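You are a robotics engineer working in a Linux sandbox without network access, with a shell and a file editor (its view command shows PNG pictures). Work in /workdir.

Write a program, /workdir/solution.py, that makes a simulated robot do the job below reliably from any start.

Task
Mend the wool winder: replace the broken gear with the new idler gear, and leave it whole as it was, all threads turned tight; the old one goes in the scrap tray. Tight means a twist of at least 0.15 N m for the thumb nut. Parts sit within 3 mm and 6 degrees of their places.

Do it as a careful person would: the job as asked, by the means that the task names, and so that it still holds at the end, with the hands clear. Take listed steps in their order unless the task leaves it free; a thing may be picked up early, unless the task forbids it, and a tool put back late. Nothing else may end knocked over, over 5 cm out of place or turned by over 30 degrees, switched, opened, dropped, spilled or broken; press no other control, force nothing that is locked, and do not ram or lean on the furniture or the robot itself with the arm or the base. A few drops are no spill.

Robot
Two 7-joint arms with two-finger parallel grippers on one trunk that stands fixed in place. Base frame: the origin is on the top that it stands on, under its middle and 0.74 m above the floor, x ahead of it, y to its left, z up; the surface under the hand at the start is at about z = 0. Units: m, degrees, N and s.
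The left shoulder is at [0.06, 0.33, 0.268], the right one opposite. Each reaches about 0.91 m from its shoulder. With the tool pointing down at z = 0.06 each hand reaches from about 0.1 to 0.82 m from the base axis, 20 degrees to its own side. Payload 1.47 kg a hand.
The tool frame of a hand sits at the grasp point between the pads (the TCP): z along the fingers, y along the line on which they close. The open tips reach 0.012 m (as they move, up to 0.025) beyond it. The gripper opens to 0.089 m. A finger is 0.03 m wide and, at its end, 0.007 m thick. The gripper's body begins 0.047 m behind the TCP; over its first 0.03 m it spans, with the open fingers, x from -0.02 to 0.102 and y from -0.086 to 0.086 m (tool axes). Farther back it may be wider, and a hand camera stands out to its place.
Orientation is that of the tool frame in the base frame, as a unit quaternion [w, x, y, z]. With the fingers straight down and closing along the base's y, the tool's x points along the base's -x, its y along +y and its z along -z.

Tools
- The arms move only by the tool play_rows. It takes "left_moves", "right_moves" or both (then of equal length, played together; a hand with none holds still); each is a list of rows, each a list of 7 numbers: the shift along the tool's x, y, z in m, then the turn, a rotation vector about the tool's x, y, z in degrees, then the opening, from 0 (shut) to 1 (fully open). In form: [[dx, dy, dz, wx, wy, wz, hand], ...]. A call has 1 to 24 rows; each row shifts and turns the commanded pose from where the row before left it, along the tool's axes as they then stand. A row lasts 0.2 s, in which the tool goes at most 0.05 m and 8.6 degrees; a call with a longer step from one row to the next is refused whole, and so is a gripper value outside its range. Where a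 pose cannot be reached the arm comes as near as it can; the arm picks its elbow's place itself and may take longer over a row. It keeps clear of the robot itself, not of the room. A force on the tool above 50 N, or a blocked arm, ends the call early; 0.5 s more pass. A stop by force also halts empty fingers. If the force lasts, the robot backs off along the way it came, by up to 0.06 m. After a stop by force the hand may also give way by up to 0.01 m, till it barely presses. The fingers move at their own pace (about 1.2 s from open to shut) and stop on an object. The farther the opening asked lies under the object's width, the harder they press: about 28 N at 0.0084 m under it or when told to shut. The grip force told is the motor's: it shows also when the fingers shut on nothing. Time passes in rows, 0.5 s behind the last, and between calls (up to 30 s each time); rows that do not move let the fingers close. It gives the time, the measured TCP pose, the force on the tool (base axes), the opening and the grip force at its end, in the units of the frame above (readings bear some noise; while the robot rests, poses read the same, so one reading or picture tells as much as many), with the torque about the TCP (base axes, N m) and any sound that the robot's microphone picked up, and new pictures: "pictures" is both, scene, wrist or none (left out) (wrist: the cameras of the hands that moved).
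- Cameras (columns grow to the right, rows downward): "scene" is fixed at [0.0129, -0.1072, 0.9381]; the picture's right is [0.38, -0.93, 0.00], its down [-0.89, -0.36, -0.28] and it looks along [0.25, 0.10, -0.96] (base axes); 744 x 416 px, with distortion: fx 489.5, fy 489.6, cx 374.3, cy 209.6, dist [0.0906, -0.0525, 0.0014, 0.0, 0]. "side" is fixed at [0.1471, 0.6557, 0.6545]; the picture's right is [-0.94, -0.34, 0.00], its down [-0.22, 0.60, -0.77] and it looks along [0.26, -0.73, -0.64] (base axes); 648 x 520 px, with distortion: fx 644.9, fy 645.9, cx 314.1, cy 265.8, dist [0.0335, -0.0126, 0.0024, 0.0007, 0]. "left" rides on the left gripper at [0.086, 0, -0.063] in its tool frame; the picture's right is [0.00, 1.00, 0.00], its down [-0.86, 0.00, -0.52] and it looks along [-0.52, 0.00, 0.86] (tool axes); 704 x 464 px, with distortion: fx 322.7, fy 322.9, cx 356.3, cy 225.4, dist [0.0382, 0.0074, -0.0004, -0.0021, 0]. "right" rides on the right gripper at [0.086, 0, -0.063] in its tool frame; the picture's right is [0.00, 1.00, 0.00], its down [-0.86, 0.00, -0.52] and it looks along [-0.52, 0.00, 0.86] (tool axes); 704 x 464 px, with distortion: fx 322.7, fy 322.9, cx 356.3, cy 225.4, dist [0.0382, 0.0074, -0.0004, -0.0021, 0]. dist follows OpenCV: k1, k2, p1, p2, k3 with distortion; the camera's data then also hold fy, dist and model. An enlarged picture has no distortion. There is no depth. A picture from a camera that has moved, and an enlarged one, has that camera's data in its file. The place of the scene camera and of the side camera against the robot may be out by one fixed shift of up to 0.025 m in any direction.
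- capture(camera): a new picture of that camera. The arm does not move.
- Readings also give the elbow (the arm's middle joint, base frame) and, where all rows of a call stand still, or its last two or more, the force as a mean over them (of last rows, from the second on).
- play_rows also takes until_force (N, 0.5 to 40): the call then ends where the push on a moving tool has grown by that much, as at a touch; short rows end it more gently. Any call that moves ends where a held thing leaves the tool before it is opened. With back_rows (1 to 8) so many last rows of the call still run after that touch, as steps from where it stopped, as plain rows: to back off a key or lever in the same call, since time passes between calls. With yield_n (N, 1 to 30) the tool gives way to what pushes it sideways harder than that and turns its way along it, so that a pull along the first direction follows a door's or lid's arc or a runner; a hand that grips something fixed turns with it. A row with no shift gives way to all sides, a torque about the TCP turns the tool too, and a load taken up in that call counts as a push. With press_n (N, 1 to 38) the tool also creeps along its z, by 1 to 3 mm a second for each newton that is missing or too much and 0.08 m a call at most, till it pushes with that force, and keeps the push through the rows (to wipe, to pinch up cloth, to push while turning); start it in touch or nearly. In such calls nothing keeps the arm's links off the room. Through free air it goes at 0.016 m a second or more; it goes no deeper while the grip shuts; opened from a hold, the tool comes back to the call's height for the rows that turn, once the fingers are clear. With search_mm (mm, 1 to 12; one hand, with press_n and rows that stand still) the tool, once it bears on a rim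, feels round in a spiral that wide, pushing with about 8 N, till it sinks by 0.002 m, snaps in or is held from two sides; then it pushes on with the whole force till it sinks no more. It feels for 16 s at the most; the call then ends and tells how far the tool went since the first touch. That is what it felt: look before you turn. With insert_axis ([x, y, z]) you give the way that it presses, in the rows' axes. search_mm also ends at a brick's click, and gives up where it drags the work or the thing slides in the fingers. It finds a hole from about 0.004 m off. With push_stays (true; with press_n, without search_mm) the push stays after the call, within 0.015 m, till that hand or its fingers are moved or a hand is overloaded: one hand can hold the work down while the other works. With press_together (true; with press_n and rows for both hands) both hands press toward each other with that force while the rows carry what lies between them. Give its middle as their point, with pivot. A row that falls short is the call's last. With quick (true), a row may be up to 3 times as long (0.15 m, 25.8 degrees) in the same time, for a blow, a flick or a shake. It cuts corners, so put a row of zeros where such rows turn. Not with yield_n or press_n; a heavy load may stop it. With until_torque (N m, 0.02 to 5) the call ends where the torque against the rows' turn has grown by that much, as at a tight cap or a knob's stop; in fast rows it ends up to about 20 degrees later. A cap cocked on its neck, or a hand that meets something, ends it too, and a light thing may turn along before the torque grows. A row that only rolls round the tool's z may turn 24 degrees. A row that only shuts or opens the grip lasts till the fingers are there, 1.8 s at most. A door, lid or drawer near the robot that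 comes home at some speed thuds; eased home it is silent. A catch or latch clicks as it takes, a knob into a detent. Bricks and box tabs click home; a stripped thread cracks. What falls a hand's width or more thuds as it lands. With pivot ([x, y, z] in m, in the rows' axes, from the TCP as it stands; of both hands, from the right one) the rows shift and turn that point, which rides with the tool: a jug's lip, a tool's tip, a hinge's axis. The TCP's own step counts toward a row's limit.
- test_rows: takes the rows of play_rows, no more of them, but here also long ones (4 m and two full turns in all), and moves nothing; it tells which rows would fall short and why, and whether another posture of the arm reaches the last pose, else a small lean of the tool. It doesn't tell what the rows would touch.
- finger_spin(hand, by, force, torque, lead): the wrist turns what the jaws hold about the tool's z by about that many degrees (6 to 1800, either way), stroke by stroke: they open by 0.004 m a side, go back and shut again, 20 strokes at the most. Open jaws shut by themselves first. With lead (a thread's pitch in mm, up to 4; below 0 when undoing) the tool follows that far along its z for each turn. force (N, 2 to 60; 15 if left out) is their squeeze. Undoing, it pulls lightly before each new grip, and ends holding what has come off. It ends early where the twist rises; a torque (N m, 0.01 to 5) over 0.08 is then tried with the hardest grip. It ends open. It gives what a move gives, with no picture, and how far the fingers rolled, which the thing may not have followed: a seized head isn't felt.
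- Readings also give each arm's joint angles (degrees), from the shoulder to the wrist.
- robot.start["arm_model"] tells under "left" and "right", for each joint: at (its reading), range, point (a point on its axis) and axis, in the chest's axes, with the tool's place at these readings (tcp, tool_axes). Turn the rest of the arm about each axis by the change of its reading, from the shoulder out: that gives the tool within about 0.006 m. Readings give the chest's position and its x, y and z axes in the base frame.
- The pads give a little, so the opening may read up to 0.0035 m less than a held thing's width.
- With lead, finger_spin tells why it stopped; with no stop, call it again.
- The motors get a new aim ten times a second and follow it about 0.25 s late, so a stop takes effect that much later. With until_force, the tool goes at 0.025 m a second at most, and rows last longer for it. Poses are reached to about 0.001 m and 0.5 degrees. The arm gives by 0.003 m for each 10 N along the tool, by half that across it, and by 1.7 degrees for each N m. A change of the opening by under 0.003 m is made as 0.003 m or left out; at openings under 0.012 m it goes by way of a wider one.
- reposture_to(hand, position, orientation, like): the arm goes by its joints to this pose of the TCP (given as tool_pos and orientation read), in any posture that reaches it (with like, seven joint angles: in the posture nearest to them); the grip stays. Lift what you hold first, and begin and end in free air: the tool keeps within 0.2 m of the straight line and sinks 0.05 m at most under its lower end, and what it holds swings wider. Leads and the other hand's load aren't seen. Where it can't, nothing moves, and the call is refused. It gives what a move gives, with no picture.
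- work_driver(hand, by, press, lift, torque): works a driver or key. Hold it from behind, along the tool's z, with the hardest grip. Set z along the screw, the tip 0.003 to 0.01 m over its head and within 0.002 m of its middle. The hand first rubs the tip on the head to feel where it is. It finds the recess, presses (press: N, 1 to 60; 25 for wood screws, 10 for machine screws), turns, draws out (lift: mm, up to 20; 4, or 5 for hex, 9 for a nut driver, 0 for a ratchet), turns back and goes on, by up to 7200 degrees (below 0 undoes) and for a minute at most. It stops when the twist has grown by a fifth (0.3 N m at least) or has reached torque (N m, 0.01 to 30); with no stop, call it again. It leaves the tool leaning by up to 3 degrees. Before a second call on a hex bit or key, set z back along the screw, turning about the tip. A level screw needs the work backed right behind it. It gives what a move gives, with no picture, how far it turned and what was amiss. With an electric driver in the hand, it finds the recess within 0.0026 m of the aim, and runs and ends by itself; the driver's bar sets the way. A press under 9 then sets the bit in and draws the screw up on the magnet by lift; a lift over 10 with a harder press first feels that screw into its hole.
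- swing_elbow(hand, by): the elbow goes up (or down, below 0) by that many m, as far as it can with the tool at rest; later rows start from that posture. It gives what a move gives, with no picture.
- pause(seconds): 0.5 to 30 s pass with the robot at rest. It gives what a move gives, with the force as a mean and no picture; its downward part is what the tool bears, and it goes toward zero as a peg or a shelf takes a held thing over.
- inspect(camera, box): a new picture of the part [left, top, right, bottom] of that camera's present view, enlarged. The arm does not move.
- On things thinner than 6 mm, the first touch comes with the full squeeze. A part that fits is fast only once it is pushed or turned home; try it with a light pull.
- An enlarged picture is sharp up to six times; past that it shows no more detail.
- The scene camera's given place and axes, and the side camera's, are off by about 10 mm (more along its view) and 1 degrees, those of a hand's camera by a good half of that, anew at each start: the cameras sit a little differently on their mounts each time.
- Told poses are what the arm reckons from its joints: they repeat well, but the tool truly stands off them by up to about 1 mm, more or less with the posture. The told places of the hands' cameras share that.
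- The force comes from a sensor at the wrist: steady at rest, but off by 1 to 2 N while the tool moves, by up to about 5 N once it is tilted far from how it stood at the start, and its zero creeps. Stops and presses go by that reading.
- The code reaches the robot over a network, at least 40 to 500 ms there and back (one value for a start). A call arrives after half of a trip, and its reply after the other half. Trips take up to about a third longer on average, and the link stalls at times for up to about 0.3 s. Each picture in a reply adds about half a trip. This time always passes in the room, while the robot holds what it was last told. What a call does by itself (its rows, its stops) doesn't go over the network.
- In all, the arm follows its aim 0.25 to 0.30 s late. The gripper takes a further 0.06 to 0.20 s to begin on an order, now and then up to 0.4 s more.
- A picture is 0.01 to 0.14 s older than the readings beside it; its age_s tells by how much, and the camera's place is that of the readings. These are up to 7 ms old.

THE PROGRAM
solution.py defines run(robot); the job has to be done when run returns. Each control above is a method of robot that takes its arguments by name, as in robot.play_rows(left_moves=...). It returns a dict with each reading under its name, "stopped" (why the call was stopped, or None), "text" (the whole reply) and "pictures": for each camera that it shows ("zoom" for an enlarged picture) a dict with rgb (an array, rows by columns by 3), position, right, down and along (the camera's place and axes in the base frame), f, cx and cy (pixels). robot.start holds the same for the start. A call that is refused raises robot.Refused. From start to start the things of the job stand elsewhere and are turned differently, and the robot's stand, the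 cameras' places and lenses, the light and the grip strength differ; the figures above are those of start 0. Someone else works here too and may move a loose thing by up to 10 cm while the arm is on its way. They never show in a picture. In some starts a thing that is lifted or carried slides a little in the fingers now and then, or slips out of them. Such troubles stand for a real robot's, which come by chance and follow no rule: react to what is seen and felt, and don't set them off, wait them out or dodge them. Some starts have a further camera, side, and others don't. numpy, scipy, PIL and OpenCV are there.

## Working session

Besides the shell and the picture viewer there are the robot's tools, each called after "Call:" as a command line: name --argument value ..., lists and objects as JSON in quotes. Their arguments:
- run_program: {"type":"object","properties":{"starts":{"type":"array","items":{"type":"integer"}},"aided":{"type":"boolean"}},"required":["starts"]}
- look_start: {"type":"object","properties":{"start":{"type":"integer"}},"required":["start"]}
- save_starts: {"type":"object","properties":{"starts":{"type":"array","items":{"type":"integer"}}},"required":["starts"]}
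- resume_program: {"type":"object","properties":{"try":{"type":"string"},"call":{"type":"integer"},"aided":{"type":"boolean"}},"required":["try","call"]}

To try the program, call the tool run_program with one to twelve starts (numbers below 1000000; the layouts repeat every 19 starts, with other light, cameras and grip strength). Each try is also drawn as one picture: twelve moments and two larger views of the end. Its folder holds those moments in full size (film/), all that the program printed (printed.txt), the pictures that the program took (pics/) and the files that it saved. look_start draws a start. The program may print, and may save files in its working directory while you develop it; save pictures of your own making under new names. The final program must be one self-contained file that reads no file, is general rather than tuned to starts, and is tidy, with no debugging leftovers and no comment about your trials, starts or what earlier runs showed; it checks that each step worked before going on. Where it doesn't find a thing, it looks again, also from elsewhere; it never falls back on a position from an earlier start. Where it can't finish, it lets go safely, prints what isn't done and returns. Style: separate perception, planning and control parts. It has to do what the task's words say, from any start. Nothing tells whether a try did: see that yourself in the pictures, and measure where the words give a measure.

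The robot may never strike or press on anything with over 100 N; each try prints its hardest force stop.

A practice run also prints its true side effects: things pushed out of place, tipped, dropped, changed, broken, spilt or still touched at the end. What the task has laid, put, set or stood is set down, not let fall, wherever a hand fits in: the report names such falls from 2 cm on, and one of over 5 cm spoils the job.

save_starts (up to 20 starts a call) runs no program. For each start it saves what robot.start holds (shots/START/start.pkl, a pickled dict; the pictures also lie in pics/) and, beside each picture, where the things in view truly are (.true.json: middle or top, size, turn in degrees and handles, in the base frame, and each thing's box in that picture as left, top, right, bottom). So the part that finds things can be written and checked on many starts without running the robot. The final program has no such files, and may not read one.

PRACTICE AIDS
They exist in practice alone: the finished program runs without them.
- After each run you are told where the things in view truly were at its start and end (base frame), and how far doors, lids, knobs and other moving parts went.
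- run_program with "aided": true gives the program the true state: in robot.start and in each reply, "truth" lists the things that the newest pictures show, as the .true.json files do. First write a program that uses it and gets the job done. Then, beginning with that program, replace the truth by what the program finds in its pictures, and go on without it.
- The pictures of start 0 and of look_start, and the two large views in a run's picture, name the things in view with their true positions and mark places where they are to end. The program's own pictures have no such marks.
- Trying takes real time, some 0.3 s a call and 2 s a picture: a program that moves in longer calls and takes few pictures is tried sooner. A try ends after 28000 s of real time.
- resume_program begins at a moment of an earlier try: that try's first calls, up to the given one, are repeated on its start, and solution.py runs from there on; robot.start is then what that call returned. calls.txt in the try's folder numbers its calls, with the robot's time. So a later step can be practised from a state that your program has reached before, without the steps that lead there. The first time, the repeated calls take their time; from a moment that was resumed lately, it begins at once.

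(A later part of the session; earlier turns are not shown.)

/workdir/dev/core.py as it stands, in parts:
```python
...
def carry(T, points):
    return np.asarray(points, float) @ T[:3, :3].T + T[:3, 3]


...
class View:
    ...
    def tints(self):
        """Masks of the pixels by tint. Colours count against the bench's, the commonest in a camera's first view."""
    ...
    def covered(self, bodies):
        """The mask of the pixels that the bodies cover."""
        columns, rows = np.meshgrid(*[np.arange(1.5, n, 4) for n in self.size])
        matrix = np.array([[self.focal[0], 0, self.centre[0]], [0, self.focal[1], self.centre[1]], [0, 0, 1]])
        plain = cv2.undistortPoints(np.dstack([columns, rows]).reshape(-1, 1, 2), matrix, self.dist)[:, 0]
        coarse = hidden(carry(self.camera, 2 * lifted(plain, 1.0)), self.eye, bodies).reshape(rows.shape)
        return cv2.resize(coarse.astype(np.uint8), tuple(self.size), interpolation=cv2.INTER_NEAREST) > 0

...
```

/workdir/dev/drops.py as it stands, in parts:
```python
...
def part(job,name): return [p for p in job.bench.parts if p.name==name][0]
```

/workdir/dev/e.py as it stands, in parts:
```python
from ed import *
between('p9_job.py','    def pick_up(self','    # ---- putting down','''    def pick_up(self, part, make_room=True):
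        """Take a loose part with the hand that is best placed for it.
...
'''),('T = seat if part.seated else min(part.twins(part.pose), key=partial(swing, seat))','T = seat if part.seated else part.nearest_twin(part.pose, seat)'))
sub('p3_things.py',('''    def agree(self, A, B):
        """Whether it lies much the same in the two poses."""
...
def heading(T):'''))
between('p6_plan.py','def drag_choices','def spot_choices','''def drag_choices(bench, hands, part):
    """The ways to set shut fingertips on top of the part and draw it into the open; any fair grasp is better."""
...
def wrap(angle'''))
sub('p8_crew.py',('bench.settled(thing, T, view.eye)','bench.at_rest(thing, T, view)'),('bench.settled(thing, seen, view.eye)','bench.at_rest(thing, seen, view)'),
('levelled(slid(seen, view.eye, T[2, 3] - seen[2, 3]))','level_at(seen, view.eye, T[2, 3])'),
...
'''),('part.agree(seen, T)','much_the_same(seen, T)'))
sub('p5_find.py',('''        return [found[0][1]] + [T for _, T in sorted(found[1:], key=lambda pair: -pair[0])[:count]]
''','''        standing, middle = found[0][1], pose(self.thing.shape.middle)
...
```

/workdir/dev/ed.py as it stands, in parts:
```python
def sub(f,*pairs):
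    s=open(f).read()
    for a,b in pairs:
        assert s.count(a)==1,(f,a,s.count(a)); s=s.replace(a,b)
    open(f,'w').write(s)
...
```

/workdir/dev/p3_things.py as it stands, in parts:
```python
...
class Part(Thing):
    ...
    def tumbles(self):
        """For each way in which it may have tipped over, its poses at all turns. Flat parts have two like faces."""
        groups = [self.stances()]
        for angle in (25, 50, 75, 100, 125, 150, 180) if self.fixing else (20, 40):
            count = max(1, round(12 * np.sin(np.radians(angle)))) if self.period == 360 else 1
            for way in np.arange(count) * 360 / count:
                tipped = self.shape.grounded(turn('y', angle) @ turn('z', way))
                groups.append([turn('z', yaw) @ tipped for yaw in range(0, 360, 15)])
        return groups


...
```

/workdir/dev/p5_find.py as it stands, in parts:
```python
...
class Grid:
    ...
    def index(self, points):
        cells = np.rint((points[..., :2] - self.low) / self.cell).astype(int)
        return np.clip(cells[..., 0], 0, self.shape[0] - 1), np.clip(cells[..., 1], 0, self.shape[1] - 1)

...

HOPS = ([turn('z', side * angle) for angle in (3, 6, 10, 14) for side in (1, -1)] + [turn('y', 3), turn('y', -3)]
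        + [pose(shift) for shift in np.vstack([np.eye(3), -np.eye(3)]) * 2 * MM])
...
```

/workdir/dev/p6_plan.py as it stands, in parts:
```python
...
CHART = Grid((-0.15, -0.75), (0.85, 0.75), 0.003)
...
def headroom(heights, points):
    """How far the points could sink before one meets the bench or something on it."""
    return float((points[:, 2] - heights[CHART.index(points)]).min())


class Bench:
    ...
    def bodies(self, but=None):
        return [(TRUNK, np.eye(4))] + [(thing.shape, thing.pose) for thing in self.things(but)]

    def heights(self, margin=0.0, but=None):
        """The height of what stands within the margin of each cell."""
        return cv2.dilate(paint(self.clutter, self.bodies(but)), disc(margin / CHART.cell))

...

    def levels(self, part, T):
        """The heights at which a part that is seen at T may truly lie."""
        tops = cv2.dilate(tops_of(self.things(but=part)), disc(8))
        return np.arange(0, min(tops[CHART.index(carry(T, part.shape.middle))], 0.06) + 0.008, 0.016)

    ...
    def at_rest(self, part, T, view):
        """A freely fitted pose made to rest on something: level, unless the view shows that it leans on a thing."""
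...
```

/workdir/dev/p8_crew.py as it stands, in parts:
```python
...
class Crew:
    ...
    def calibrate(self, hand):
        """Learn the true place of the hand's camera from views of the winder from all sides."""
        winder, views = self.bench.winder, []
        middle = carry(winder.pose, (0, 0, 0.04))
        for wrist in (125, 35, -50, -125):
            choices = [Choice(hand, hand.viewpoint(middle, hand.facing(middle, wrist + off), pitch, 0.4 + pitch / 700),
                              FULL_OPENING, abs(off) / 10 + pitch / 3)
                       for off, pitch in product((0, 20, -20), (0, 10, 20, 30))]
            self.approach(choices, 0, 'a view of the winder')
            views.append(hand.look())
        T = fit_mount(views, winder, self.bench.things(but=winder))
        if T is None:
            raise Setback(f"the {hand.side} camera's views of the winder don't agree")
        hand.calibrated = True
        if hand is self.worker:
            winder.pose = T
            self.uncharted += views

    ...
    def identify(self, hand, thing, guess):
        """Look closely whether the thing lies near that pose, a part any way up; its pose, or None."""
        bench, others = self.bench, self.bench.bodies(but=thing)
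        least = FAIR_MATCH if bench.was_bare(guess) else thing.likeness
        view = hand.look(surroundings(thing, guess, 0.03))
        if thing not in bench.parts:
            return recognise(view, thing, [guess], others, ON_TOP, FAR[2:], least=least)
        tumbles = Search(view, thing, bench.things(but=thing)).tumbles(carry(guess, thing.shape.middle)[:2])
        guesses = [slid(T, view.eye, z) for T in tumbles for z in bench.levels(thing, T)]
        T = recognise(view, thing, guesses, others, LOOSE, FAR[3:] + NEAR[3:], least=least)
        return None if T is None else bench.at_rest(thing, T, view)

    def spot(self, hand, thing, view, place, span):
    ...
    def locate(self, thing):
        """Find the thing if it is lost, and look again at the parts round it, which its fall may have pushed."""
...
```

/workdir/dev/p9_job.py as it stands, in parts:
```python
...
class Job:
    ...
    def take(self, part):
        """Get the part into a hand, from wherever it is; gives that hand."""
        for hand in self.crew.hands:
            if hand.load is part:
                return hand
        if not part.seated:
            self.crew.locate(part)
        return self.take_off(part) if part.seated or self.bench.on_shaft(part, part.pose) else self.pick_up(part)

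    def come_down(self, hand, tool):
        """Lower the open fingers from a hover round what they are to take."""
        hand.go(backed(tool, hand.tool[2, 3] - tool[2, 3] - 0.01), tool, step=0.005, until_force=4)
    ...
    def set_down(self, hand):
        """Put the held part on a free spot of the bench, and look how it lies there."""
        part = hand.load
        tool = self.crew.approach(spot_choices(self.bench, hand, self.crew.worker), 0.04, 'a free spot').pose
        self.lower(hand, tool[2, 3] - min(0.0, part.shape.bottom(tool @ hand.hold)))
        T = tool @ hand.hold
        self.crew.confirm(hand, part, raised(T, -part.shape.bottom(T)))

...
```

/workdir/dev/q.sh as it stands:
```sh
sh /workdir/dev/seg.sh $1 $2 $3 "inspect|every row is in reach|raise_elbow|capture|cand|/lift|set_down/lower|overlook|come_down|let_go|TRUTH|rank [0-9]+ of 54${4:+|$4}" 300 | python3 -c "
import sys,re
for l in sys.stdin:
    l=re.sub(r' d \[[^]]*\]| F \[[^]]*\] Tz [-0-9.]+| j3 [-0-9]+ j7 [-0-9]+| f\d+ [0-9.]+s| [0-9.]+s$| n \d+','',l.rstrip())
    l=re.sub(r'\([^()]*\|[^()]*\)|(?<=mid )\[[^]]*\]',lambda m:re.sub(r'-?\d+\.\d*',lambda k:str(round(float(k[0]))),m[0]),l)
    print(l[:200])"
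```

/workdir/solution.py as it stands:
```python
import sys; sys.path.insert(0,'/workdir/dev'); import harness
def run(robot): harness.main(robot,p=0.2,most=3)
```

Call:
run_program --starts '[3007,3008,3009,3010,3011,3012]' --aided true

```text
start 3007: the program ran to its end; ended at 894 s after 395 calls; force stops 0; side effects: none; picture: runs/058_start3007/film.png
truly, at the start (base frame, m): drive gear middle [0.265, 0.045, 0.043], turned -90.0 degrees; idler gear middle [0.278, 0.18, 0.006], turned -167.0 degrees; bridge plate middle [0.265, 0.009, 0.036], turned -90.0 degrees; thumb nut middle [0.265, -0.003, 0.048], turned -90.0 degrees; crank middle [0.265, 0.058, 0.077], turned -90.0 degrees; winding cone middle [0.265, -0.043, 0.104], turned -90.0 degrees; broken gear middle [0.265, -0.003, 0.024], turned -90.0 degrees; dish top [0.162, -0.181, 0.004], turned -117.0 degrees; wool winder leaflet middle [0.484, -0.014, 0.133], turned -96.0 degrees; scrap tray middle [0.162, -0.181, 0.009], turned -117.0 degrees; finial middle [0.255, 0.34, 0.015], turned 180.0 degrees
truly, at the end (base frame, m): drive gear middle [0.265, 0.045, 0.043], turned -90.0 degrees; idler gear middle [0.265, -0.003, 0.024], turned -130.0 degrees; bridge plate middle [0.265, 0.01, 0.036], turned -90.0 degrees; thumb nut middle [0.265, -0.003, 0.047], turned 82.0 degrees; crank middle [0.266, 0.058, 0.077], turned -93.0 degrees; winding cone middle [0.265, -0.043, 0.104], turned -91.0 degrees; broken gear middle [0.164, -0.182, 0.01], turned -90.0 degrees; dish top [0.162, -0.181, 0.004], turned -117.0 degrees; bust section middle [0.308, 0.45, 0.04], turned -100.0 degrees; dress form foot middle [0.235, 0.6, 0.013], turned -90.0 degrees; padded arm middle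 [0.174, 0.484, 0.007], turned -86.0 degrees; dress form leaflet middle [0.524, 0.6, 0.133], turned -90.0 degrees; padded arm middle [0.172, 0.404, 0.007], turned -93.0 degrees; finial middle [0.255, 0.34, 0.015], turned 180.0 degrees; hip section middle [0.285, 0.74, 0.023], turned -78.0 degrees
#137 Setback: the bridge plate slipped out of the fingers.
#212 Setback: the bridge plate slipped out of the fingers.
#231 Setback: the bridge plate slipped out of the fingers.
#239 Setback: no hand can get at the bridge plate.
#243 Setback: no hand can get at the bridge plate.
DONE 395 calls

start 3008: the program ran to its end; ended at 780 s after 420 calls; force stops 0; side effects: none; picture: runs/058_start3008/film.png
truly, at the start (base frame, m): drive gear middle [0.315, -0.005, 0.043], turned -90.0 degrees; spindle gear middle [0.315, -0.089, 0.042], turned -90.0 degrees; idler gear middle [0.191, 0.174, 0.006], turned -99.0 degrees; bridge plate middle [0.315, -0.041, 0.036], turned -90.0 degrees; thumb nut middle [0.315, -0.053, 0.048], turned -90.0 degrees; crank middle [0.315, 0.009, 0.077], turned -90.0 degrees; winding cone middle [0.315, -0.093, 0.104], turned -90.0 degrees; broken gear middle [0.315, -0.053, 0.024], turned -90.0 degrees; dish top [0.178, -0.152, 0.004], turned -53.0 degrees; wool winder leaflet middle [0.531, 0.003, 0.133], turned -82.0 degrees; scrap tray middle [0.178, -0.152, 0.009], turned -53.0 degrees; finial middle [0.305, 0.29, 0.015], turned -180.0 degrees
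truly, at the end (base frame, m): drive gear middle [0.315, -0.005, 0.043], turned -91.0 degrees; spindle gear middle [0.315, -0.088, 0.042], turned -91.0 degrees; idler gear middle [0.315, -0.053, 0.024], turned -50.0 degrees; bridge plate middle [0.316, -0.04, 0.036], turned -90.0 degrees; thumb nut middle [0.315, -0.053, 0.047], turned -2.0 degrees; crank middle [0.315, 0.009, 0.077], turned -90.0 degrees; winding cone middle [0.315, -0.093, 0.104], turned -91.0 degrees; broken gear middle [0.177, -0.15, 0.01], turned -150.0 degrees; dish top [0.178, -0.152, 0.004], turned -53.0 degrees; dress form foot middle [0.285, 0.55, 0.013], turned -90.0 degrees; bust section middle [0.358, 0.4, 0.04], turned -100.0 degrees; padded arm middle [0.223, 0.434, 0.007], turned -86.0 degrees; hip section middle [0.335, 0.69, 0.023], turned -78.0 degrees; waist section middle [0.215, 0.68, 0.013], turned -105.0 degrees; padded arm middle [0.222, 0.354, 0.007], turned -93.0 degrees; dress form leaflet middle [0.574, 0.55, 0.133], turned -90.0 degrees
#44 Setback: the cone slipped out of the fingers.
#65 Setback: the cone slipped out of the fingers.
#164 Setback: the thumb nut slipped out of the fingers.
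#181 Setback: the thumb nut slipped out of the fingers.
#215 Setback: the bridge plate slipped out of the fingers.
DONE 420 calls

start 3009: the program ran to its end; ended at 878 s after 437 calls; force stops 0; side effects: none; picture: runs/058_start3009/film.png
truly, at the start (base frame, m): drive gear middle [0.315, 0.045, 0.043], turned -90.0 degrees; spindle gear middle [0.315, -0.039, 0.042], turned -90.0 degrees; idler gear middle [0.286, 0.208, 0.006], turned -130.0 degrees; bridge plate middle [0.315, 0.009, 0.036], turned -90.0 degrees; thumb nut middle [0.315, -0.003, 0.048], turned -90.0 degrees; crank middle [0.315, 0.058, 0.077], turned -90.0 degrees; winding cone middle [0.315, -0.043, 0.104], turned -90.0 degrees; broken gear middle [0.315, -0.003, 0.024], turned -90.0 degrees; dish top [0.258, -0.268, 0.004], turned -85.0 degrees; wool winder leaflet middle [0.526, -0.048, 0.133], turned -93.0 degrees; scrap tray middle [0.258, -0.268, 0.009], turned -85.0 degrees; finial middle [0.305, 0.34, 0.015], turned 180.0 degrees
truly, at the end (base frame, m): drive gear middle [0.315, 0.045, 0.043], turned -91.0 degrees; spindle gear middle [0.315, -0.039, 0.042], turned -90.0 degrees; idler gear middle [0.315, -0.003, 0.024], turned -110.0 degrees; bridge plate middle [0.315, 0.009, 0.036], turned -90.0 degrees; thumb nut middle [0.315, -0.003, 0.047], turned 104.0 degrees; crank middle [0.315, 0.058, 0.077], turned -92.0 degrees; winding cone middle [0.315, -0.043, 0.104], turned -90.0 degrees; broken gear middle [0.26, -0.269, 0.01], turned -134.0 degrees; dish top [0.258, -0.268, 0.004], turned -85.0 degrees; bust section middle [0.358, 0.45, 0.04], turned -100.0 degrees; padded arm middle [0.224, 0.484, 0.007], turned -86.0 degrees; dress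 form foot middle [0.285, 0.6, 0.013], turned -90.0 degrees; padded arm middle [0.222, 0.404, 0.007], turned -93.0 degrees; finial middle [0.305, 0.34, 0.015], turned 180.0 degrees; dress form leaflet middle [0.574, 0.6, 0.133], turned -90.0 degrees
#44 Setback: the cone slipped out of the fingers.
#83 Setback: the cone slipped out of the fingers.
#102 Setback: the cone slipped out of the fingers.
#133 Setback: no hand can get at the crank.
#288 Setback: the thumb nut was moved.
DONE 437 calls

start 3010: the program ran to its end; ended at 713 s after 390 calls; force stops 0; side effects: none; picture: runs/058_start3010/film.png
truly, at the start (base frame, m): drive gear middle [0.315, 0.095, 0.043], turned -90.0 degrees; spindle gear middle [0.315, 0.011, 0.042], turned -90.0 degrees; idler gear middle [0.068, 0.189, 0.006], turned 30.0 degrees; bridge plate middle [0.315, 0.059, 0.036], turned -90.0 degrees; thumb nut middle [0.315, 0.047, 0.048], turned -90.0 degrees; crank middle [0.315, 0.108, 0.077], turned -90.0 degrees; winding cone middle [0.315, 0.007, 0.104], turned -90.0 degrees; broken gear middle [0.315, 0.047, 0.024], turned -90.0 degrees; dish top [0.238, -0.181, 0.004], turned -86.0 degrees; wool winder leaflet middle [0.487, 0.084, 0.133], turned -90.0 degrees; finial middle [0.305, 0.39, 0.015], turned 180.0 degrees; bust section middle [0.358, 0.5, 0.04], turned -100.0 degrees; padded arm middle [0.222, 0.454, 0.007], turned -93.0 degrees; scrap tray middle [0.238, -0.181, 0.009], turned -86.0 degrees
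truly, at the end (base frame, m): drive gear middle [0.315, 0.095, 0.043], turned -90.0 degrees; spindle gear middle [0.315, 0.011, 0.042], turned -89.0 degrees; idler gear middle [0.315, 0.047, 0.024], turned 68.0 degrees; bridge plate middle [0.344, -0.049, 0.077], turned -145.0 degrees; thumb nut middle [0.355, -0.252, 0.007], turned 62.0 degrees; crank middle [0.197, -0.055, 0.019], turned -107.0 degrees; winding cone middle [0.15, 0.041, 0.048], turned -135.0 degrees; broken gear middle [0.476, -0.293, 0.006], turned -135.0 degrees; dish top [0.237, -0.18, 0.004], turned -86.0 degrees; bust section middle [0.358, 0.5, 0.04], turned -100.0 degrees; padded arm middle [0.224, 0.534, 0.007], turned -86.0 degrees; padded arm middle [0.222, 0.454, 0.007], turned -93.0 degrees; finial middle [0.305, 0.39, 0.015], turned 180.0 degrees; dress form foot middle [0.285, 0.65, 0.013], turned -90.0 degrees; dress form leaflet middle [0.574, 0.65, 0.133], turned -90.0 degrees
#226 Setback: the bridge plate was moved.
#246 Setback: the bridge plate slipped out of the fingers.
#267 Setback: the bridge plate slipped out of the fingers.
#293 Setback: no hand can get at the bridge plate.
#305 Setback: no hand can get at the bridge plate.
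#362 Setback: the crank slipped out of the fingers.
#378 Setback: the broken gear didn't meet the surface where it should.
GAVE UP at fit the bridge plate

start 3011: the program ran to its end; ended at 885 s after 408 calls; force stops 0; side effects: none; picture: runs/058_start3011/film.png
truly, at the start (base frame, m): drive gear middle [0.315, 0.095, 0.043], turned -90.0 degrees; idler gear middle [0.198, 0.182, 0.006], turned 51.0 degrees; bridge plate middle [0.315, 0.059, 0.036], turned -90.0 degrees; thumb nut middle [0.315, 0.047, 0.048], turned -90.0 degrees; crank middle [0.315, 0.108, 0.077], turned -90.0 degrees; winding cone middle [0.315, 0.007, 0.104], turned -90.0 degrees; broken gear middle [0.315, 0.047, 0.024], turned -90.0 degrees; dish top [0.246, -0.152, 0.004], turned -86.0 degrees; wool winder leaflet middle [0.542, 0.025, 0.133], turned -81.0 degrees; finial middle [0.305, 0.39, 0.015], turned 180.0 degrees; scrap tray middle [0.246, -0.152, 0.009], turned -86.0 degrees
truly, at the end (base frame, m): drive gear middle [0.315, 0.095, 0.043], turned -92.0 degrees; idler gear middle [0.315, 0.047, 0.024], turned 151.0 degrees; bridge plate middle [0.315, 0.059, 0.036], turned -90.0 degrees; thumb nut middle [0.315, 0.047, 0.047], turned 93.0 degrees; crank middle [0.315, 0.108, 0.077], turned -91.0 degrees; winding cone middle [0.315, 0.007, 0.104], turned -90.0 degrees; broken gear middle [0.249, -0.156, 0.01], turned 150.0 degrees; dish top [0.249, -0.16, 0.004], turned -88.0 degrees; bust section middle [0.358, 0.5, 0.04], turned -100.0 degrees; padded arm middle [0.224, 0.534, 0.007], turned -86.0 degrees; padded arm middle [0.222, 0.454, 0.007], turned -93.0 degrees; finial middle [0.305, 0.39, 0.015], turned 180.0 degrees; dress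 form foot middle [0.285, 0.65, 0.013], turned -90.0 degrees
#44 Setback: the cone slipped out of the fingers.
#88 Setback: no hand can get at the crank.
#179 Setback: the bridge plate slipped out of the fingers.
#215 Setback: the scrap tray was moved.
#223 Setback: the broken gear slipped out of the fingers.
DONE 408 calls

start 3012: the program ran to its end; ended at 717 s after 379 calls; force stops 0; side effects: none; picture: runs/058_start3012/film.png
truly, at the start (base frame, m): drive gear middle [0.365, -0.005, 0.043], turned -90.0 degrees; spindle gear middle [0.365, -0.089, 0.042], turned -90.0 degrees; idler gear middle [0.423, 0.091, 0.006], turned -148.0 degrees; bridge plate middle [0.365, -0.041, 0.036], turned -90.0 degrees; thumb nut middle [0.365, -0.053, 0.048], turned -90.0 degrees; crank middle [0.365, 0.008, 0.077], turned -90.0 degrees; winding cone middle [0.365, -0.093, 0.104], turned -90.0 degrees; broken gear middle [0.365, -0.053, 0.024], turned -90.0 degrees; dish top [0.228, -0.204, 0.004], turned -59.0 degrees; scrap tray middle [0.228, -0.204, 0.009], turned -59.0 degrees; wool winder leaflet middle [0.6, -0.07, 0.133], turned -93.0 degrees; finial middle [0.355, 0.29, 0.015], turned 180.0 degrees
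truly, at the end (base frame, m): drive gear middle [0.365, -0.005, 0.043], turned -90.0 degrees; spindle gear middle [0.365, -0.089, 0.042], turned -92.0 degrees; idler gear middle [0.365, -0.053, 0.024], turned -129.0 degrees; bridge plate middle [0.365, -0.041, 0.036], turned -90.0 degrees; thumb nut middle [0.365, -0.053, 0.047], turned 55.0 degrees; crank middle [0.365, 0.008, 0.077], turned -90.0 degrees; winding cone middle [0.365, -0.093, 0.104], turned -92.0 degrees; broken gear middle [0.223, -0.204, 0.01], turned -104.0 degrees; dish top [0.228, -0.204, 0.004], turned -59.0 degrees; dress form foot middle [0.335, 0.55, 0.013], turned -90.0 degrees; padded arm middle [0.273, 0.434, 0.007], turned -86.0 degrees; bust section middle [0.408, 0.4, 0.04], turned -100.0 degrees; waist section middle [0.265, 0.68, 0.013], turned -105.0 degrees; padded arm middle [0.272, 0.354, 0.007], turned -93.0 degrees; hip section middle [0.385, 0.69, 0.023], turned -78.0 degrees; square pole middle [0.395, 0.8, 0.12], turned -90.0 degrees
#137 Setback: the bridge plate slipped out of the fingers.
#170 Setback: the broken gear slipped out of the fingers.
#288 Setback: the crank slipped out of the fingers.
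DONE 379 calls
```

```bash
cd /workdir; cp dev/core.py solution.py; cat dev/seg.sh; sh dev/q.sh 058_start3010 246 312 | cut -c1-190 | head -70
```

```text
# usage: seg.sh run from to [exclude] [width]
awk -v a=$2 -v b=$3 '/^#[0-9]+/{n=substr($1,2)+0} n>=a&&n<=b' /workdir/runs/$1/log.txt | grep -vE "${4:-inspect|every row is in reach}" | sed -E 's/ +/ /g; s/ fits ([0-9]+) / f\1 /; s/take_upright\/take\///; s/approach\/travel\///; s/-0\.0 /0 /g; s/ TRUE / T/; s/right hand out of reach.*/OOR/' | cut -c1-${5:-190}
#246 475s fit/go r (312 -59 163 | 1 0 -115) w 11.6/0
PRINT Setback: the bridge plate slipped out of the fingers.
 rec bridge plate OK (333 -189 7 | 8 -2 74) score 0.85 tint 0.90 mid [ 337 -178 12] T[ 338. -181. 5.] yaw -106.0 tilt 180
 fit winder (334 -193 0 | 0 0 74) score 0.69 mount
 fit winder (335 -195 -4 | -5 2 74) score 0.85 mount
 rec thumb nut NO (341 -245 0 | 0 0 135) score 0.34 tint 0.29 mid [ 341 -245 7] T[ 355. -252. 7.] yaw 62.0 tilt 0
 rec thumb nut OK (354 -253 1 | 1 0 0) score 0.84 tint 0.92 mid [ 354 -253 8] T[ 355. -252. 7.] yaw 62.0 tilt 0
 fit winder (354 -253 0 | 0 0 0) score 0.83 mount
 fit winder (354 -253 1 | 1 0 0) score 0.84 mount
 rec broken gear OK (236 -181 4 | 0 0 45) score 0.84 tint 0.51 mid [ 236 -181 10] T[ 237. -180. 10.] yaw -135.0 tilt 0
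 rank 230 of 292 ('r (345 -154 30 | 0 0 -106) pen 2.8 str 0.0', (-1, 0))
#258 487s fit/pick_up/go r (346 -154 90 | 0 0 -106) w 48.0/0
 rec bridge plate OK (334 -192 1 | 5 0 74) score 0.88 tint 0.91 mid [ 338 -180 6 ] T[ 338. -181. 5.] yaw -106.0 tilt 180
 fit winder (334 -192 1 | 0 0 74) score 0.89 mount
 fit winder (334 -192 1 | 5 0 74) score 0.88 mount
 rec bridge plate OK (335 -192 1 | 0 0 74) score 0.67 tint 0.92 mid [ 338 -180 5] T[ 338. -181. 5.] yaw -106.0 tilt 180
#262 494s fit/pick_up/grasp/close_on/set_opening r (345 -155 27 | 0 0 -106) w 32.0/28
 rank 1 of 1 ('r (314 86 59 | 0 0 -90) pen 0.1 str 0.0', '')
 STRESS DROP bridge plate row 9 of 15
#267 502s fit/go r (313 87 161 | 0 0 -91) w 11.6/0
PRINT Setback: the bridge plate slipped out of the fingers.
 rec bridge plate NO (457 -139 3 | 0 -6 -25) score 0.31 tint 0.78 mid [ 467 -144 9] T[344. -49. 77.] yaw -145.0 tilt 113
 rec bridge plate NO (499 -157 13 | 6 -1 -26) score 0.27 tint 0.92 mid [ 510 -162 18] T[344. -49. 77.] yaw -145.0 tilt 113
 rec bridge plate OK (317 95 122 | 19 -35 -101) score 0.48 tint 0.73 mid [314 88 133] T[344. -49. 77.] yaw -145.0 tilt 113
 rec cone OK (152 44 0 | 0 0 45) score 0.82 tint 0.85 mid [149 41 48] T[150. 41. 48.] yaw -135.0 tilt 0
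 rank 297 of 344 ('r (309 101 150 | 19 -36 -102) pen 4.4 str 0.0', (1, -38))
#278 521s fit/pick_up/go r (294 102 208 | 19 -36 -102) w 48.8/0
 rec bridge plate NO (317 95 123 | 12 -34 -100) score 0.34 tint 0.47 mid [314 88 134] T[344. -49. 77.] yaw -145.0 tilt 113
 rec bridge plate NO (423 -60 -9 | 4 -3 -91) score 0.49 tint 0.32 mid [422 -72 -4] T[344. -49. 77.] yaw -145.0 tilt 113
 rec bridge plate OK (332 -68 43 | 10 3 -126) score 0.53 tint 0.69 mid [324 -78 46] T[344. -49. 77.] yaw -145.0 tilt 113
 fit winder (331 -68 42 | 0 0 -126) score 0.37 mount
 fit winder (332 -68 42 | 10 4 -125) score 0.52 mount
 rec crank OK (187 -65 0 | 0 0 45) score 0.87 tint 0.66 mid [196 -56 19] T[198. -55. 19.] yaw -135.0 tilt 0
 rec broken gear OK (235 -181 4 | 0 0 45) score 0.83 tint 0.65 mid [ 235 -181 10] T[ 237. -180. 10.] yaw -135.0 tilt 0
 rank 4 of 18 ('r (302 -105 54 | 11 28 -121) pen 6.9 str 0.3', (1, 28))
#290 539s fit/pick_up/go r (292 -100 113 | 11 27 -121) w 48.8/0
 rec bridge plate NO (330 -75 23 | 7 2 -127) score 0.15 tint 0.61 mid [323 -84 27] T[344. -49. 77.] yaw -145.0 tilt 113
 rec bridge plate OK (494 -114 40 | 18 -36 153) score 0.87 tint 1.00 mid [ 489 -109 51] T[344. -49. 77.] yaw -145.0 tilt 113
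 rank 0 of 0
PRINT Setback: no hand can get at the bridge plate.
 rec bridge plate OK (499 -172 11 | 17 -1 148) score 0.48 tint 0.90 mid [ 489 -164 15] T[344. -49. 77.] yaw -145.0 tilt 113
 fit winder (498 -173 0 | 0 0 148) score 0.26 mount
 fit winder (499 -172 11 | 17 -1 148) score 0.48 mount
 rank 15 of 82 ('r (460 -160 48 | 0 -25 100) pen 49.7 str 0.1', '')
#301 559s fit/pick_up/go r (459 -160 289 | 0 -25 100) w 0.0/20
#302 561s fit/pick_up/go r (460 -160 108 | 0 -25 100) w 0.0/20
 rec bridge plate NO (499 -172 7 | 12 0 146) score 0.14 tint 0.23 mid [ 489 -165 11] T[344. -49. 77.] yaw -145.0 tilt 113
 rec bridge plate OK (499 -134 9 | 44 2 178) score 0.77 tint 0.69 mid [ 487 -130 12] T[344. -49. 77.] yaw -145.0 tilt 113
 rank 0 of 14
PRINT Setback: no hand can get at the bridge plate.
 rec bridge plate NO (645 -86 22 | -26 -2 -90) score 0.28 tint 0.97 mid [647 -97 27] T[344. -49. 77.] yaw -145.0 tilt 113
 rec bridge plate NO (591 -146 71 | -10 39 -19) score 0.42 tint 0.97 mid [ 602 -149 67] T[344. -49. 77.] yaw -145.0 tilt 113
```

View /workdir/runs/058_start3010/film.png

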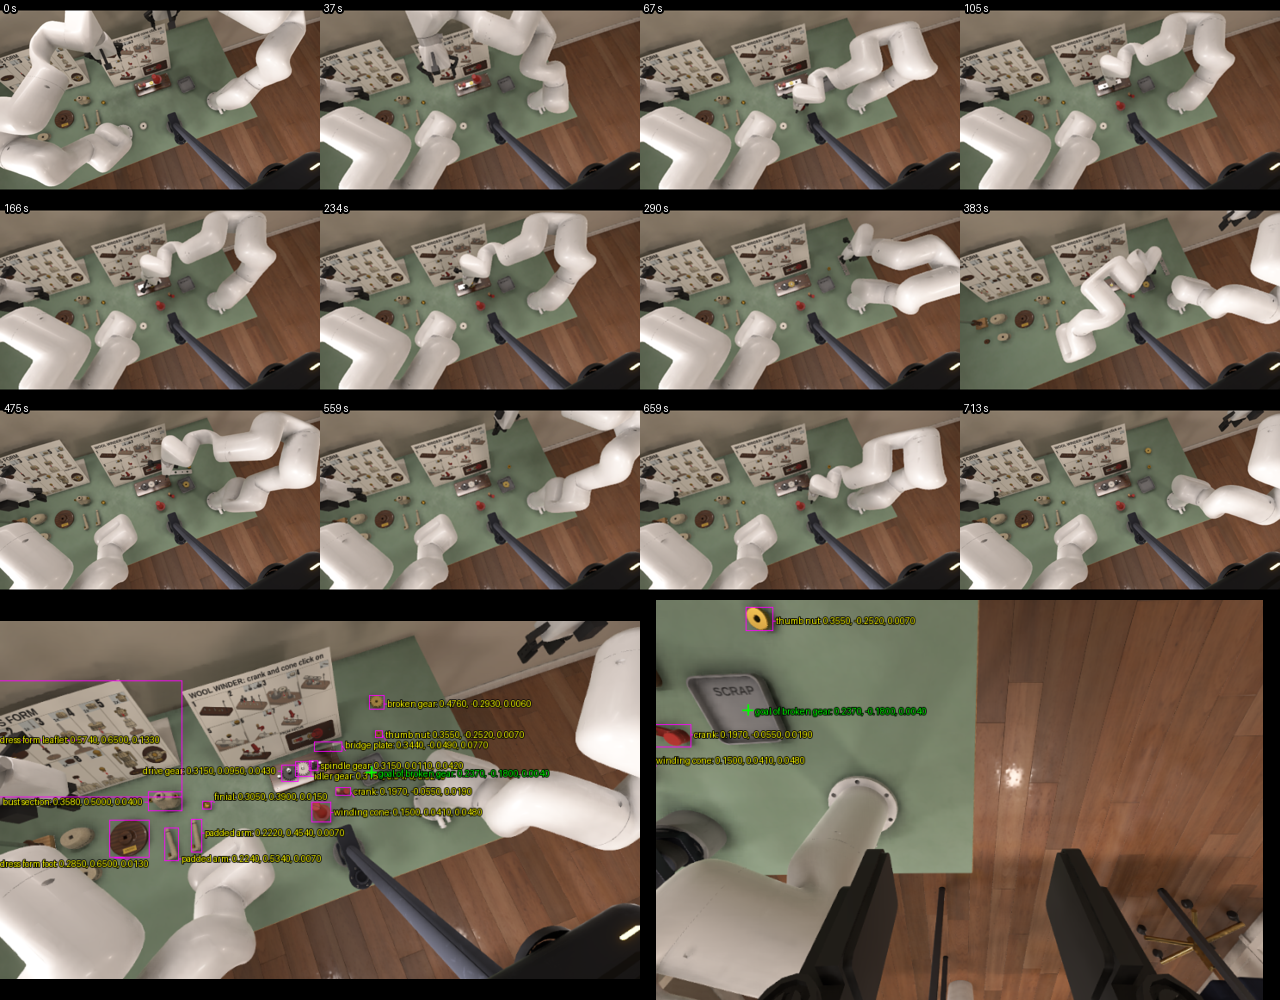

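```bash
cd /workdir; sh dev/seg.sh 058_start3010 368 378 | cut -c1-170 | tail -12; echo; sh dev/seg.sh 058_start3009 122 140 "inspect" 230| cut -c1-200 | head -40
```

```text
 rec broken gear OK (236.51 -180.20 4.23 | 0 0.0 44.8) d [ 1.3 1. 0.23 -0.01 0. 0.02] score 0.82 n 164 tint 0.55 f1 0.0s mid [ 236.51 -180.2 10.23] T[ 237. -180. 10.] yaw
#369 678s fit/pick_up/pick_up/grasp/come_down/go r (236.50 -179.90 28.60 | 0.0 0.1 -135.4) F [ 0.1 -0.2 0.9] Tz 0.000 w 66.0/0 j3 22 j7 -16
 rec broken gear OK (236.59 -180.04 4.79 | 0 0.0 44.7) d [ 0.16 0.25 0.79 -0.02 0.02 -0.02] score 0.82 n 164 tint 0.63 f1 0.0s mid [ 236.59 -180.04 10.79] T[ 237. -180. 1
#371 680s fit/pick_up/pick_up/grasp/close_on/set_opening r (236.60 -179.90 28.80 | 0.2 0.2 -135.4) F [-0.1 0.1 1.5] Tz 0.000 w 49.6/28 j3 23 j7 -16
#372 681s fit/pick_up/pick_up/grasp/lift r (236.40 -179.80 43.60 | 0.0 0.1 -135.4) F [0.2 0. 0.5] Tz 0.000 w 49.6/28 j3 22 j7 -16
 rank 745 of 960 ('r (198.61 -65.31 24.80 | 0.2 0.2 -135.4) pen -1.8 str 0.0', '') 0.2s
#374 684s fit/pick_up/set_down/go r (198.30 -64.70 64.90 | 0.0 0.1 -135.4) F [-0.2 0. 0.6] Tz 0.010 w 49.6/28 j3 38 j7 4
#375 686s fit/pick_up/set_down/lower r (199.00 -64.80 62.90 | 0.0 0.1 -135.4) F [-0.1 -0.2 0.5] Tz 0.000 w 49.6/28 j3 39 j7 4 TOUCH
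#376 687s fit/pick_up/set_down/lower/feel_down r (198.80 -65.10 60.40 | 0.0 0.1 -135.4) F [-0.3 -0.2 1. ] Tz 0.000 w 49.6/28 j3 39 j7 4 TOUCH
#377 688s fit/pick_up/set_down/lower/feel_down r (199.10 -64.80 60.30 | 0.0 0.1 -135.4) F [0.1 0. 0.7] Tz 0.000 w 49.6/29 j3 39 j7 4 TOUCH
#378 690s fit/pick_up/set_down/lower/feel_down r (199.20 -65.00 60.00 | 0.1 0.3 -135.4) F [ 0.1 -0.4 1.3] Tz 0.000 w 49.6/28 j3 39 j7 4 TOUCH
PRINT Setback: the broken gear didn't meet the surface where it should.

#122 226s lay_aside/set_down/go r (389.10 -416.90 103.40 | -16.3 -47.9 -153.8) F [-0.4 -0.7 0.1] Tz -0.080 w 36.0/28 j3 -25 j7 142
#123 228s lay_aside/set_down/lower r (389.80 -416.30 75.80 | -16.1 -48.0 -154.0) F [ 0.3 -0.2 0.3] Tz -0.020 w 36.0/28 j3 -36 j7 136
#124 232s lay_aside/set_down/lower/feel_down r (389.50 -416.60 62.30 | -16.2 -48.0 -153.9) F [ 0. -0.3 1.4] Tz -0.020 w 36.0/28 j3 -36 j7 136 TOUCH
#125 233s lay_aside/set_down/lower/let_go r (389.50 -416.60 62.30 | -16.1 -48.0 -154.0) F [ 0. -0.3 0.9] Tz -0.040 w 44.8/0 j3 -36 j7 136
#126 236s lay_aside/set_down/lower/let_go r (390.80 -423.80 102.30 | -16.1 -48.0 -154.0) F [ 0. -0.4 0.7] Tz -0.050 w 44.8/0 j3 -26 j7 141 OOR
 rec cone OK (375.65 -420.01 0.27 | 0.0 -0.1 -127.4) d [-0.29 -3.03 0.27 -0.07 0.05 -2.81] score 0.80 n 460 tint 0.63 f1 0.1s mid [ 377.89 -417.07 49.03] T[ 377. -414. 48.] yaw 54.0 tilt 0
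#128 _run_module_as_main/_run_code capture scene 
=== step 2 take off the crank call 128 real 384 cpu 56
 rank 1 of 1 ('r (314.99 44.44 84.89 | 0.0 0.0 -79.4) pen 0.0 str 0.0', '') 0.0s
#129 lay_aside/take/take_off/reaches test_rows right hand would fall short: row 1, 2 (row 1: joint 5, 6 at its end (1 is at the shoulder); short by 0.055 m and 0.0 degrees; another posture of the arm 
#130 lay_aside/take/take_off/reaches test_rows right hand would fall short: row 1, 2 (row 1: joint 5, 6 at its end (1 is at the shoulder); short by 0.033 m and 0.0 degrees; another posture of the arm 
#131 lay_aside/take/take_off/reaches test_rows right hand would fall short: row 1, 2, 3, 4 (row 1: joint 5, 6 at its end (1 is at the shoulder); short by 0.046 m and 0.0 degrees; another posture of th
#132 238s lay_aside/take/take_off/approach/reposture r (390.70 -424.10 103.30 | -16.1 -48.0 -154.0) F [ 0.1 -0.1 0.7] Tz -0.020 w 37.7/0 j3 -26 j7 141 OOR
#133 245s lay_aside/take/take_off/approach/reposture r (270.20 -519.80 399.40 | 0.3 -0.1 180.0) F [-0.5 0. 0.4] Tz 0.000 w 37.7/0 j3 -1 j7 -41
PRINT Setback: no hand can get at the crank.
 rank 1 of 1 ('r (314.99 44.44 84.89 | 0.0 0.0 -79.4) pen 0.0 str 0.0', '') 0.0s
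#134 lay_aside/take/take_off/reaches test_rows every row is in reach
#135 251s lay_aside/take/take_off/go r (314.70 46.30 148.50 | 0.2 0.3 -79.5) F [-0.2 0.1 0.5] Tz 0.010 w 37.7/0 j3 70 j7 -38
 fit winder (315.87 -3.90 0.74 | 0.1 0.0 89.4) score 0.87 n 938 mount 
#137 255s lay_aside/take/take_off/come_down/go r (317.20 43.90 86.20 | -0.2 0.3 -79.1) F [-0.3 -0.2 0.4] Tz 0.020 w 37.7/0 j3 59 j7 -28
#138 257s lay_aside/take/take_off/close_on/set_opening r (316.90 43.90 86.20 | -0.3 0.2 -79.0) F [-1.3 -0.2 0.7] Tz 0.020 w 21.6/28 j3 59 j7 -29
#139 259s lay_aside/take/take_off/lift r (317.10 43.90 106.10 | -0.2 0.3 -79.1) F [-0.2 -0.3 -0.1] Tz 0.010 w 21.6/28 j3 62 j7 -32 heard: pop
 rank 765 of 960 ('r (209.96 -20.08 27.46 | -0.2 0.2 -79.1) pen -2.6 str 0.0', '') 0.2s
#140 lay_aside/set_down/reaches test_rows every row is in reach
```

```bash
cd /workdir; sh dev/seg.sh 058_start3011 78 92 "inspect" 230| cut -c1-200 | head -30; echo;  sh dev/q.sh 058_start3007 231 256 | cut -c1-170 | head -40
```

```text
#78 160s lay_aside/set_down/lower r (371.10 -270.50 70.50 | 25.1 62.5 158.7) F [-0.2 -0.2 0. ] Tz 0.090 w 37.2/28 j3 -14 j7 -13
#79 164s lay_aside/set_down/lower/feel_down r (370.50 -271.10 56.00 | 25.1 62.6 158.7) F [-0.2 0. 1.6] Tz 0.100 w 37.2/28 j3 -14 j7 -11 TOUCH
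#80 166s lay_aside/set_down/lower/let_go r (370.50 -271.10 56.00 | 25.1 62.6 158.7) F [-0.3 -0.2 0.4] Tz 0.110 w 46.8/0 j3 -14 j7 -11
#81 170s lay_aside/set_down/lower/let_go r (378.80 -263.10 114.50 | 25.1 62.6 158.7) F [0.1 0.1 0.3] Tz 0.030 w 46.8/0 j3 -15 j7 -21
 rec cone OK (379.26 -282.00 0.75 | 0.3 0.2 -7.0) d [-0.49 -1.28 -0.2 -1.64 -1.98 -0.36] score 0.81 n 515 tint 0.81 f17 0.8s mid [ 375.82 -281.87 49.53] T[ 377. -282. 48.] yaw 173.0 tilt 0
 fit winder (379.58 -282.61 0.47 | 0.0 0 -7.0) score 0.81 n 515 mount 
 fit winder (379.26 -281.97 0.80 | 0.3 0.2 -7.0) score 0.80 n 515 mount 
#83 _run_module_as_main/_run_code capture scene 
=== step 2 take off the crank call 83 real 266 cpu 38
 rank 1 of 1 ('r (313.84 95.56 84.89 | 0.0 0.0 -78.7) pen 0.0 str 0.0', '') 0.0s
#84 lay_aside/take/take_off/reaches test_rows right hand would fall short: row 17 (row 17: joint 6, 7 at its end (1 is at the shoulder); short by 0.003 m and 1.0 degrees; another posture of the arm re
#85 lay_aside/take/take_off/reaches test_rows right hand would fall short: row 12, 13, 14, 15, 17, 18, 19, 20 (row 12: joint 6, 7 at its end (1 is at the shoulder); short by 0.001 m and 11.0 degrees; 
#86 lay_aside/take/take_off/reaches test_rows right hand would fall short: row 18, 19 (row 18: joint 6, 7 at its end (1 is at the shoulder); short by 0.005 m and 2.0 degrees; another posture of the ar
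#87 176s lay_aside/take/take_off/approach/reposture r (379.60 -262.70 400.00 | 25.1 62.6 158.7) F [-0.1 -0.1 0.1] Tz 0.080 w 37.5/0 j3 -15 j7 -70
#88 181s lay_aside/take/take_off/approach/reposture r (269.90 -519.20 399.30 | 0.0 0.3 180.0) F [-0.1 -0.7 -0.1] Tz 0.000 w 37.5/0 j3 -1 j7 -41
PRINT Setback: no hand can get at the crank.
 rank 1 of 1 ('r (313.84 95.56 84.89 | 0.0 0.0 -78.7) pen 0.0 str 0.0', '') 0.0s
#89 lay_aside/take/take_off/reaches test_rows every row is in reach
#90 188s lay_aside/take/take_off/go r (312.90 94.80 146.20 | -0.5 0.0 -78.8) F [-0.1 -0.3 0.1] Tz 0.000 w 37.5/0 j3 66 j7 -24
#91 189s lay_aside/take/take_off/go r (313.00 94.70 146.10 | -0.5 0.0 -78.8) F [-0.1 -0.2 0.1] Tz 0.010 w 37.5/0 j3 66 j7 -24
#92 191s lay_aside/take/take_off/raise_elbow r (312.60 94.40 146.00 | -0.5 0.0 -78.8) F [ 0.2 -0.3 -0.1] Tz 0.000 w 37.5/0 j3 41 j7 -34 OOR

#231 518s fit/go r (265 10 102 | 0 0 -91) w 11.6/0
PRINT Setback: the bridge plate slipped out of the fingers.
 rec bridge plate NO (451 -247 10 | -15 -6 -30) score 0.44 tint 0.86 mid [ 462 -252 15] T[264. 9. 36.] yaw -90.0 tilt 0
 rec bridge plate OK (495 204 49 | -15 24 -168) score 0.67 tint 0.99 mid [483 200 48] T[264. 9. 36.] yaw -90.0 tilt 0
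 rank 0 of 0
PRINT Setback: no hand can get at the bridge plate.
 rec bridge plate OK (477 184 -1 | 1 8 -4) score 0.48 tint 0.94 mid [490 183 2] T[264. 9. 36.] yaw -90.0 tilt 0
 fit winder (478 184 0 | 0 0 -4) score 0.45 mount
 fit winder (477 184 0 | 1 7 -4) score 0.48 mount
 rank 0 of 0
PRINT Setback: no hand can get at the bridge plate.
 rec bridge plate NO (498 184 40 | -7 -13 -5) score 0.44 tint 0.98 mid [508 184 46] T[264. 9. 36.] yaw -90.0 tilt 0
 rec bridge plate OK (265 -2 34 | 0 0 90) score 0.93 tint 0.92 mid [265 10 38] T[264. 9. 36.] yaw -90.0 tilt 0
 fit winder (265 -2 33 | 0 0 90) score 0.92 mount
 fit winder (265 -2 34 | 0 0 90) score 0.93 mount
 rec crank OK (161 -54 0 | 0 0 88) score 0.75 tint 0.70 mid [161 -40 19] T[163. -41. 19.] yaw -92.0 tilt 0
 rec thumb nut NO (161 80 0 | 0 0 180) score 0.00 tint 0.00 mid [161 80 7] T[161. 78. 7.] yaw 73.0 tilt 0
 rank 1 of 1 ('r (265 10 61 | 0 0 -90) pen 0.0 str 0.0', '')
#253 560s fit/take_off/go r (264 11 122 | 0 0 -90) w 47.6/0
 rec bridge plate OK (266 -3 33 | 1 0 90) score 0.92 tint 0.93 mid [266 9 38] T[264. 9. 36.] yaw -90.0 tilt 0
 fit winder (266 -3 33 | 0 0 90) score 0.92 mount
 fit winder (266 -3 33 | 1 0 90) score 0.92 mount
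#256 567s fit/take_off/close_on/set_opening r (266 8 60 | 0 0 -90) w 32.0/28
```

```bash
cd /workdir/dev; cat ed.py; python3 - <<'E'
from ed import sub
sub('p3_things.py',("if self.fixing else (20, 40):","if self.fixing else (20, 40, 65, 90):"))
sub('p5_find.py',('''HOPS = (''','''def stands_out(view, thing, T, others):
    """Whether the thing has bench and known bodies all round it in the view, as a printed picture of it has not."""
    inner, outer = (view.covered([(thing.shape.pieces, T, margin)]) for margin in (0.002, 0.007))
    known = view.covered([(shape.pieces, S, 0.002) for shape, S in others] + view.blockers)
    around = (view.tints['bench'] | known)[outer & ~inner]
    return around.sum() > 0.7 * len(around)


HOPS = ('''))
sub('p6_plan.py',('''    def levels(self, part, T):''','''    def is_credible(self, part, T, view):
        """Whether the part can truly lie at T: not in mid air, and not merely pictured on some clutter."""
        skin = carry(T, part.shape.skin)
        if headroom(self.heights(0.006, but=part), skin) > 0.03:
            return False
        return np.mean(self.clutter[CHART.index(skin)] > 0) < 0.4 or stands_out(view, part, T, self.bodies(but=part))

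    def levels(self, part, T):'''))
sub('p8_crew.py',('''        return None if T is None else bench.at_rest(thing, T, view)
''','''        if T is None:
            return None
        T = bench.at_rest(thing, T, view)
        return T if bench.is_credible(thing, T, view) else None
'''))
sub('p9_job.py',('''            if hand.load is part:
                return hand
        if not part.seated:
            self.crew.locate(part)
''','''            if hand.load is part:
                return hand
            if hand.load:
                self.set_down(hand)
        for other in self.bench.parts:
            if not other.seated:
                self.crew.locate(other)
'''))
E
sh mkcore.sh; cat ov.py; cat t24.py | head -40
```

```text
def sub(f,*pairs):
    s=open(f).read()
    for a,b in pairs:
        assert s.count(a)==1,(f,a,s.count(a)); s=s.replace(a,b)
    open(f,'w').write(s)
def between(f,a,b,new):
    s=open(f).read(); i=s.index(a); j=s.index(b,i) if b else len(s); open(f,'w').write(s[:i]+new+s[j:])
import sys,pickle; sys.path.insert(0,'/workdir/dev')
from tools import *; from core import *; import core
from harness import fmt,load
np.set_printoptions(suppress=True,precision=2,linewidth=200)
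def job_of(run,name='state_end.pkl'): return load(f'/workdir/runs/{run}/{name}')
def view_of(run,n,job,side=0,width=None):
    f=glob.glob(f'/workdir/runs/{run}/pics/{n:03d}_*.png')[0]; h=job.crew.hands[side]
    v=View(loadpic(f),h.mount); v.tool=v.told@inverse(h.camera)
    if width is not None: v.blockers=[(fingers(width).pieces,v.tool,0.002)]
    return v
def wire(im,v,pieces,T,scale=1,col=(255,255,0)):
    for p in pieces:
        px=(v.project(carry(T,p.corners))+.5)*scale-.5
        cv2.polylines(im,[cv2.convexHull(np.int32(px*16))],True,col,1,cv2.LINE_AA,4)
import re
def picmap(run):
    calls=[int(l.split()[0]) for l in open(f'/workdir/runs/{run}/calls.txt') if l.split() and l.split()[0].isdigit() and l.split()[-1] in('inspect','capture')]
    pics=sorted(int(f.split('/')[-1].split('_')[0]) for f in glob.glob(f'/workdir/runs/{run}/pics/*.png')); pics=[p for p in pics if p]
    return dict(zip(calls[-len(pics):],pics))
def call_view(run,call,job,side=0,width=None): return view_of(run,picmap(run)[call],job,side,width)
def nums(pat,l): return np.array(re.search(pat,l).group(1).replace('|',' ').split(),float)
def unfmt(l):
    v=nums(r'\(([^)]*\|[^)]*)\)',l); return pose(v[:3]/1000,Rotation.from_euler('xyz',v[3:],degrees=True).as_matrix())
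from ov import *
run='055_start3004'; job=job_of(run)
V=[(view_of(run,313,job),(0.322,-0.075,0.0298)),(view_of(run,326,job),(0.331,0.149,0.0139)),(view_of(run,330,job),(0.331,0.149,0.0139)),(view_of(run,338,job),(0.3635,-0.054,0.089)),(view_of(run,310,job),(0.322,-0.075,0.0298)),(view_of(run,298,job),(0.333,-0.074,0.0298))]
def sc(shape,flip=True):
    out=[]
    for v,p in V:
        T=pose(p)@turn('y',180) if flip else pose((p[0],p[1],p[2]-0.0139))
        out.append(max(fit_shape([v],shape,shifted(T,d),LOOSE,NEAR).score for d in ([0,0,0],[0,0,0.002],[0,0,-0.002])))
    return np.array(out)
print('old',sc(NUT),'upright',sc(NUT,False))
res=[]
for rh,rb,zb,zc,rims in product((3.9,4.15),(7.7,8.0),(2.2,2.8,3.4),(4.7,5.3,5.9),((0,1,3,5,6),(0,1,2,3,5,6))):
    S=Shape(Lathe([(rh,0),(rb,0),(rb,zb),(12.25,zc),(12.25,12.8),(11.4,13.9),(4.15,13.9)],rims)); s=sc(S); res.append((s.mean(),rh,rb,zb,zc,len(rims),s))
for r in sorted(res,key=lambda r:-r[0])[:8]: print('%.3f'%r[0],*r[1:])
```

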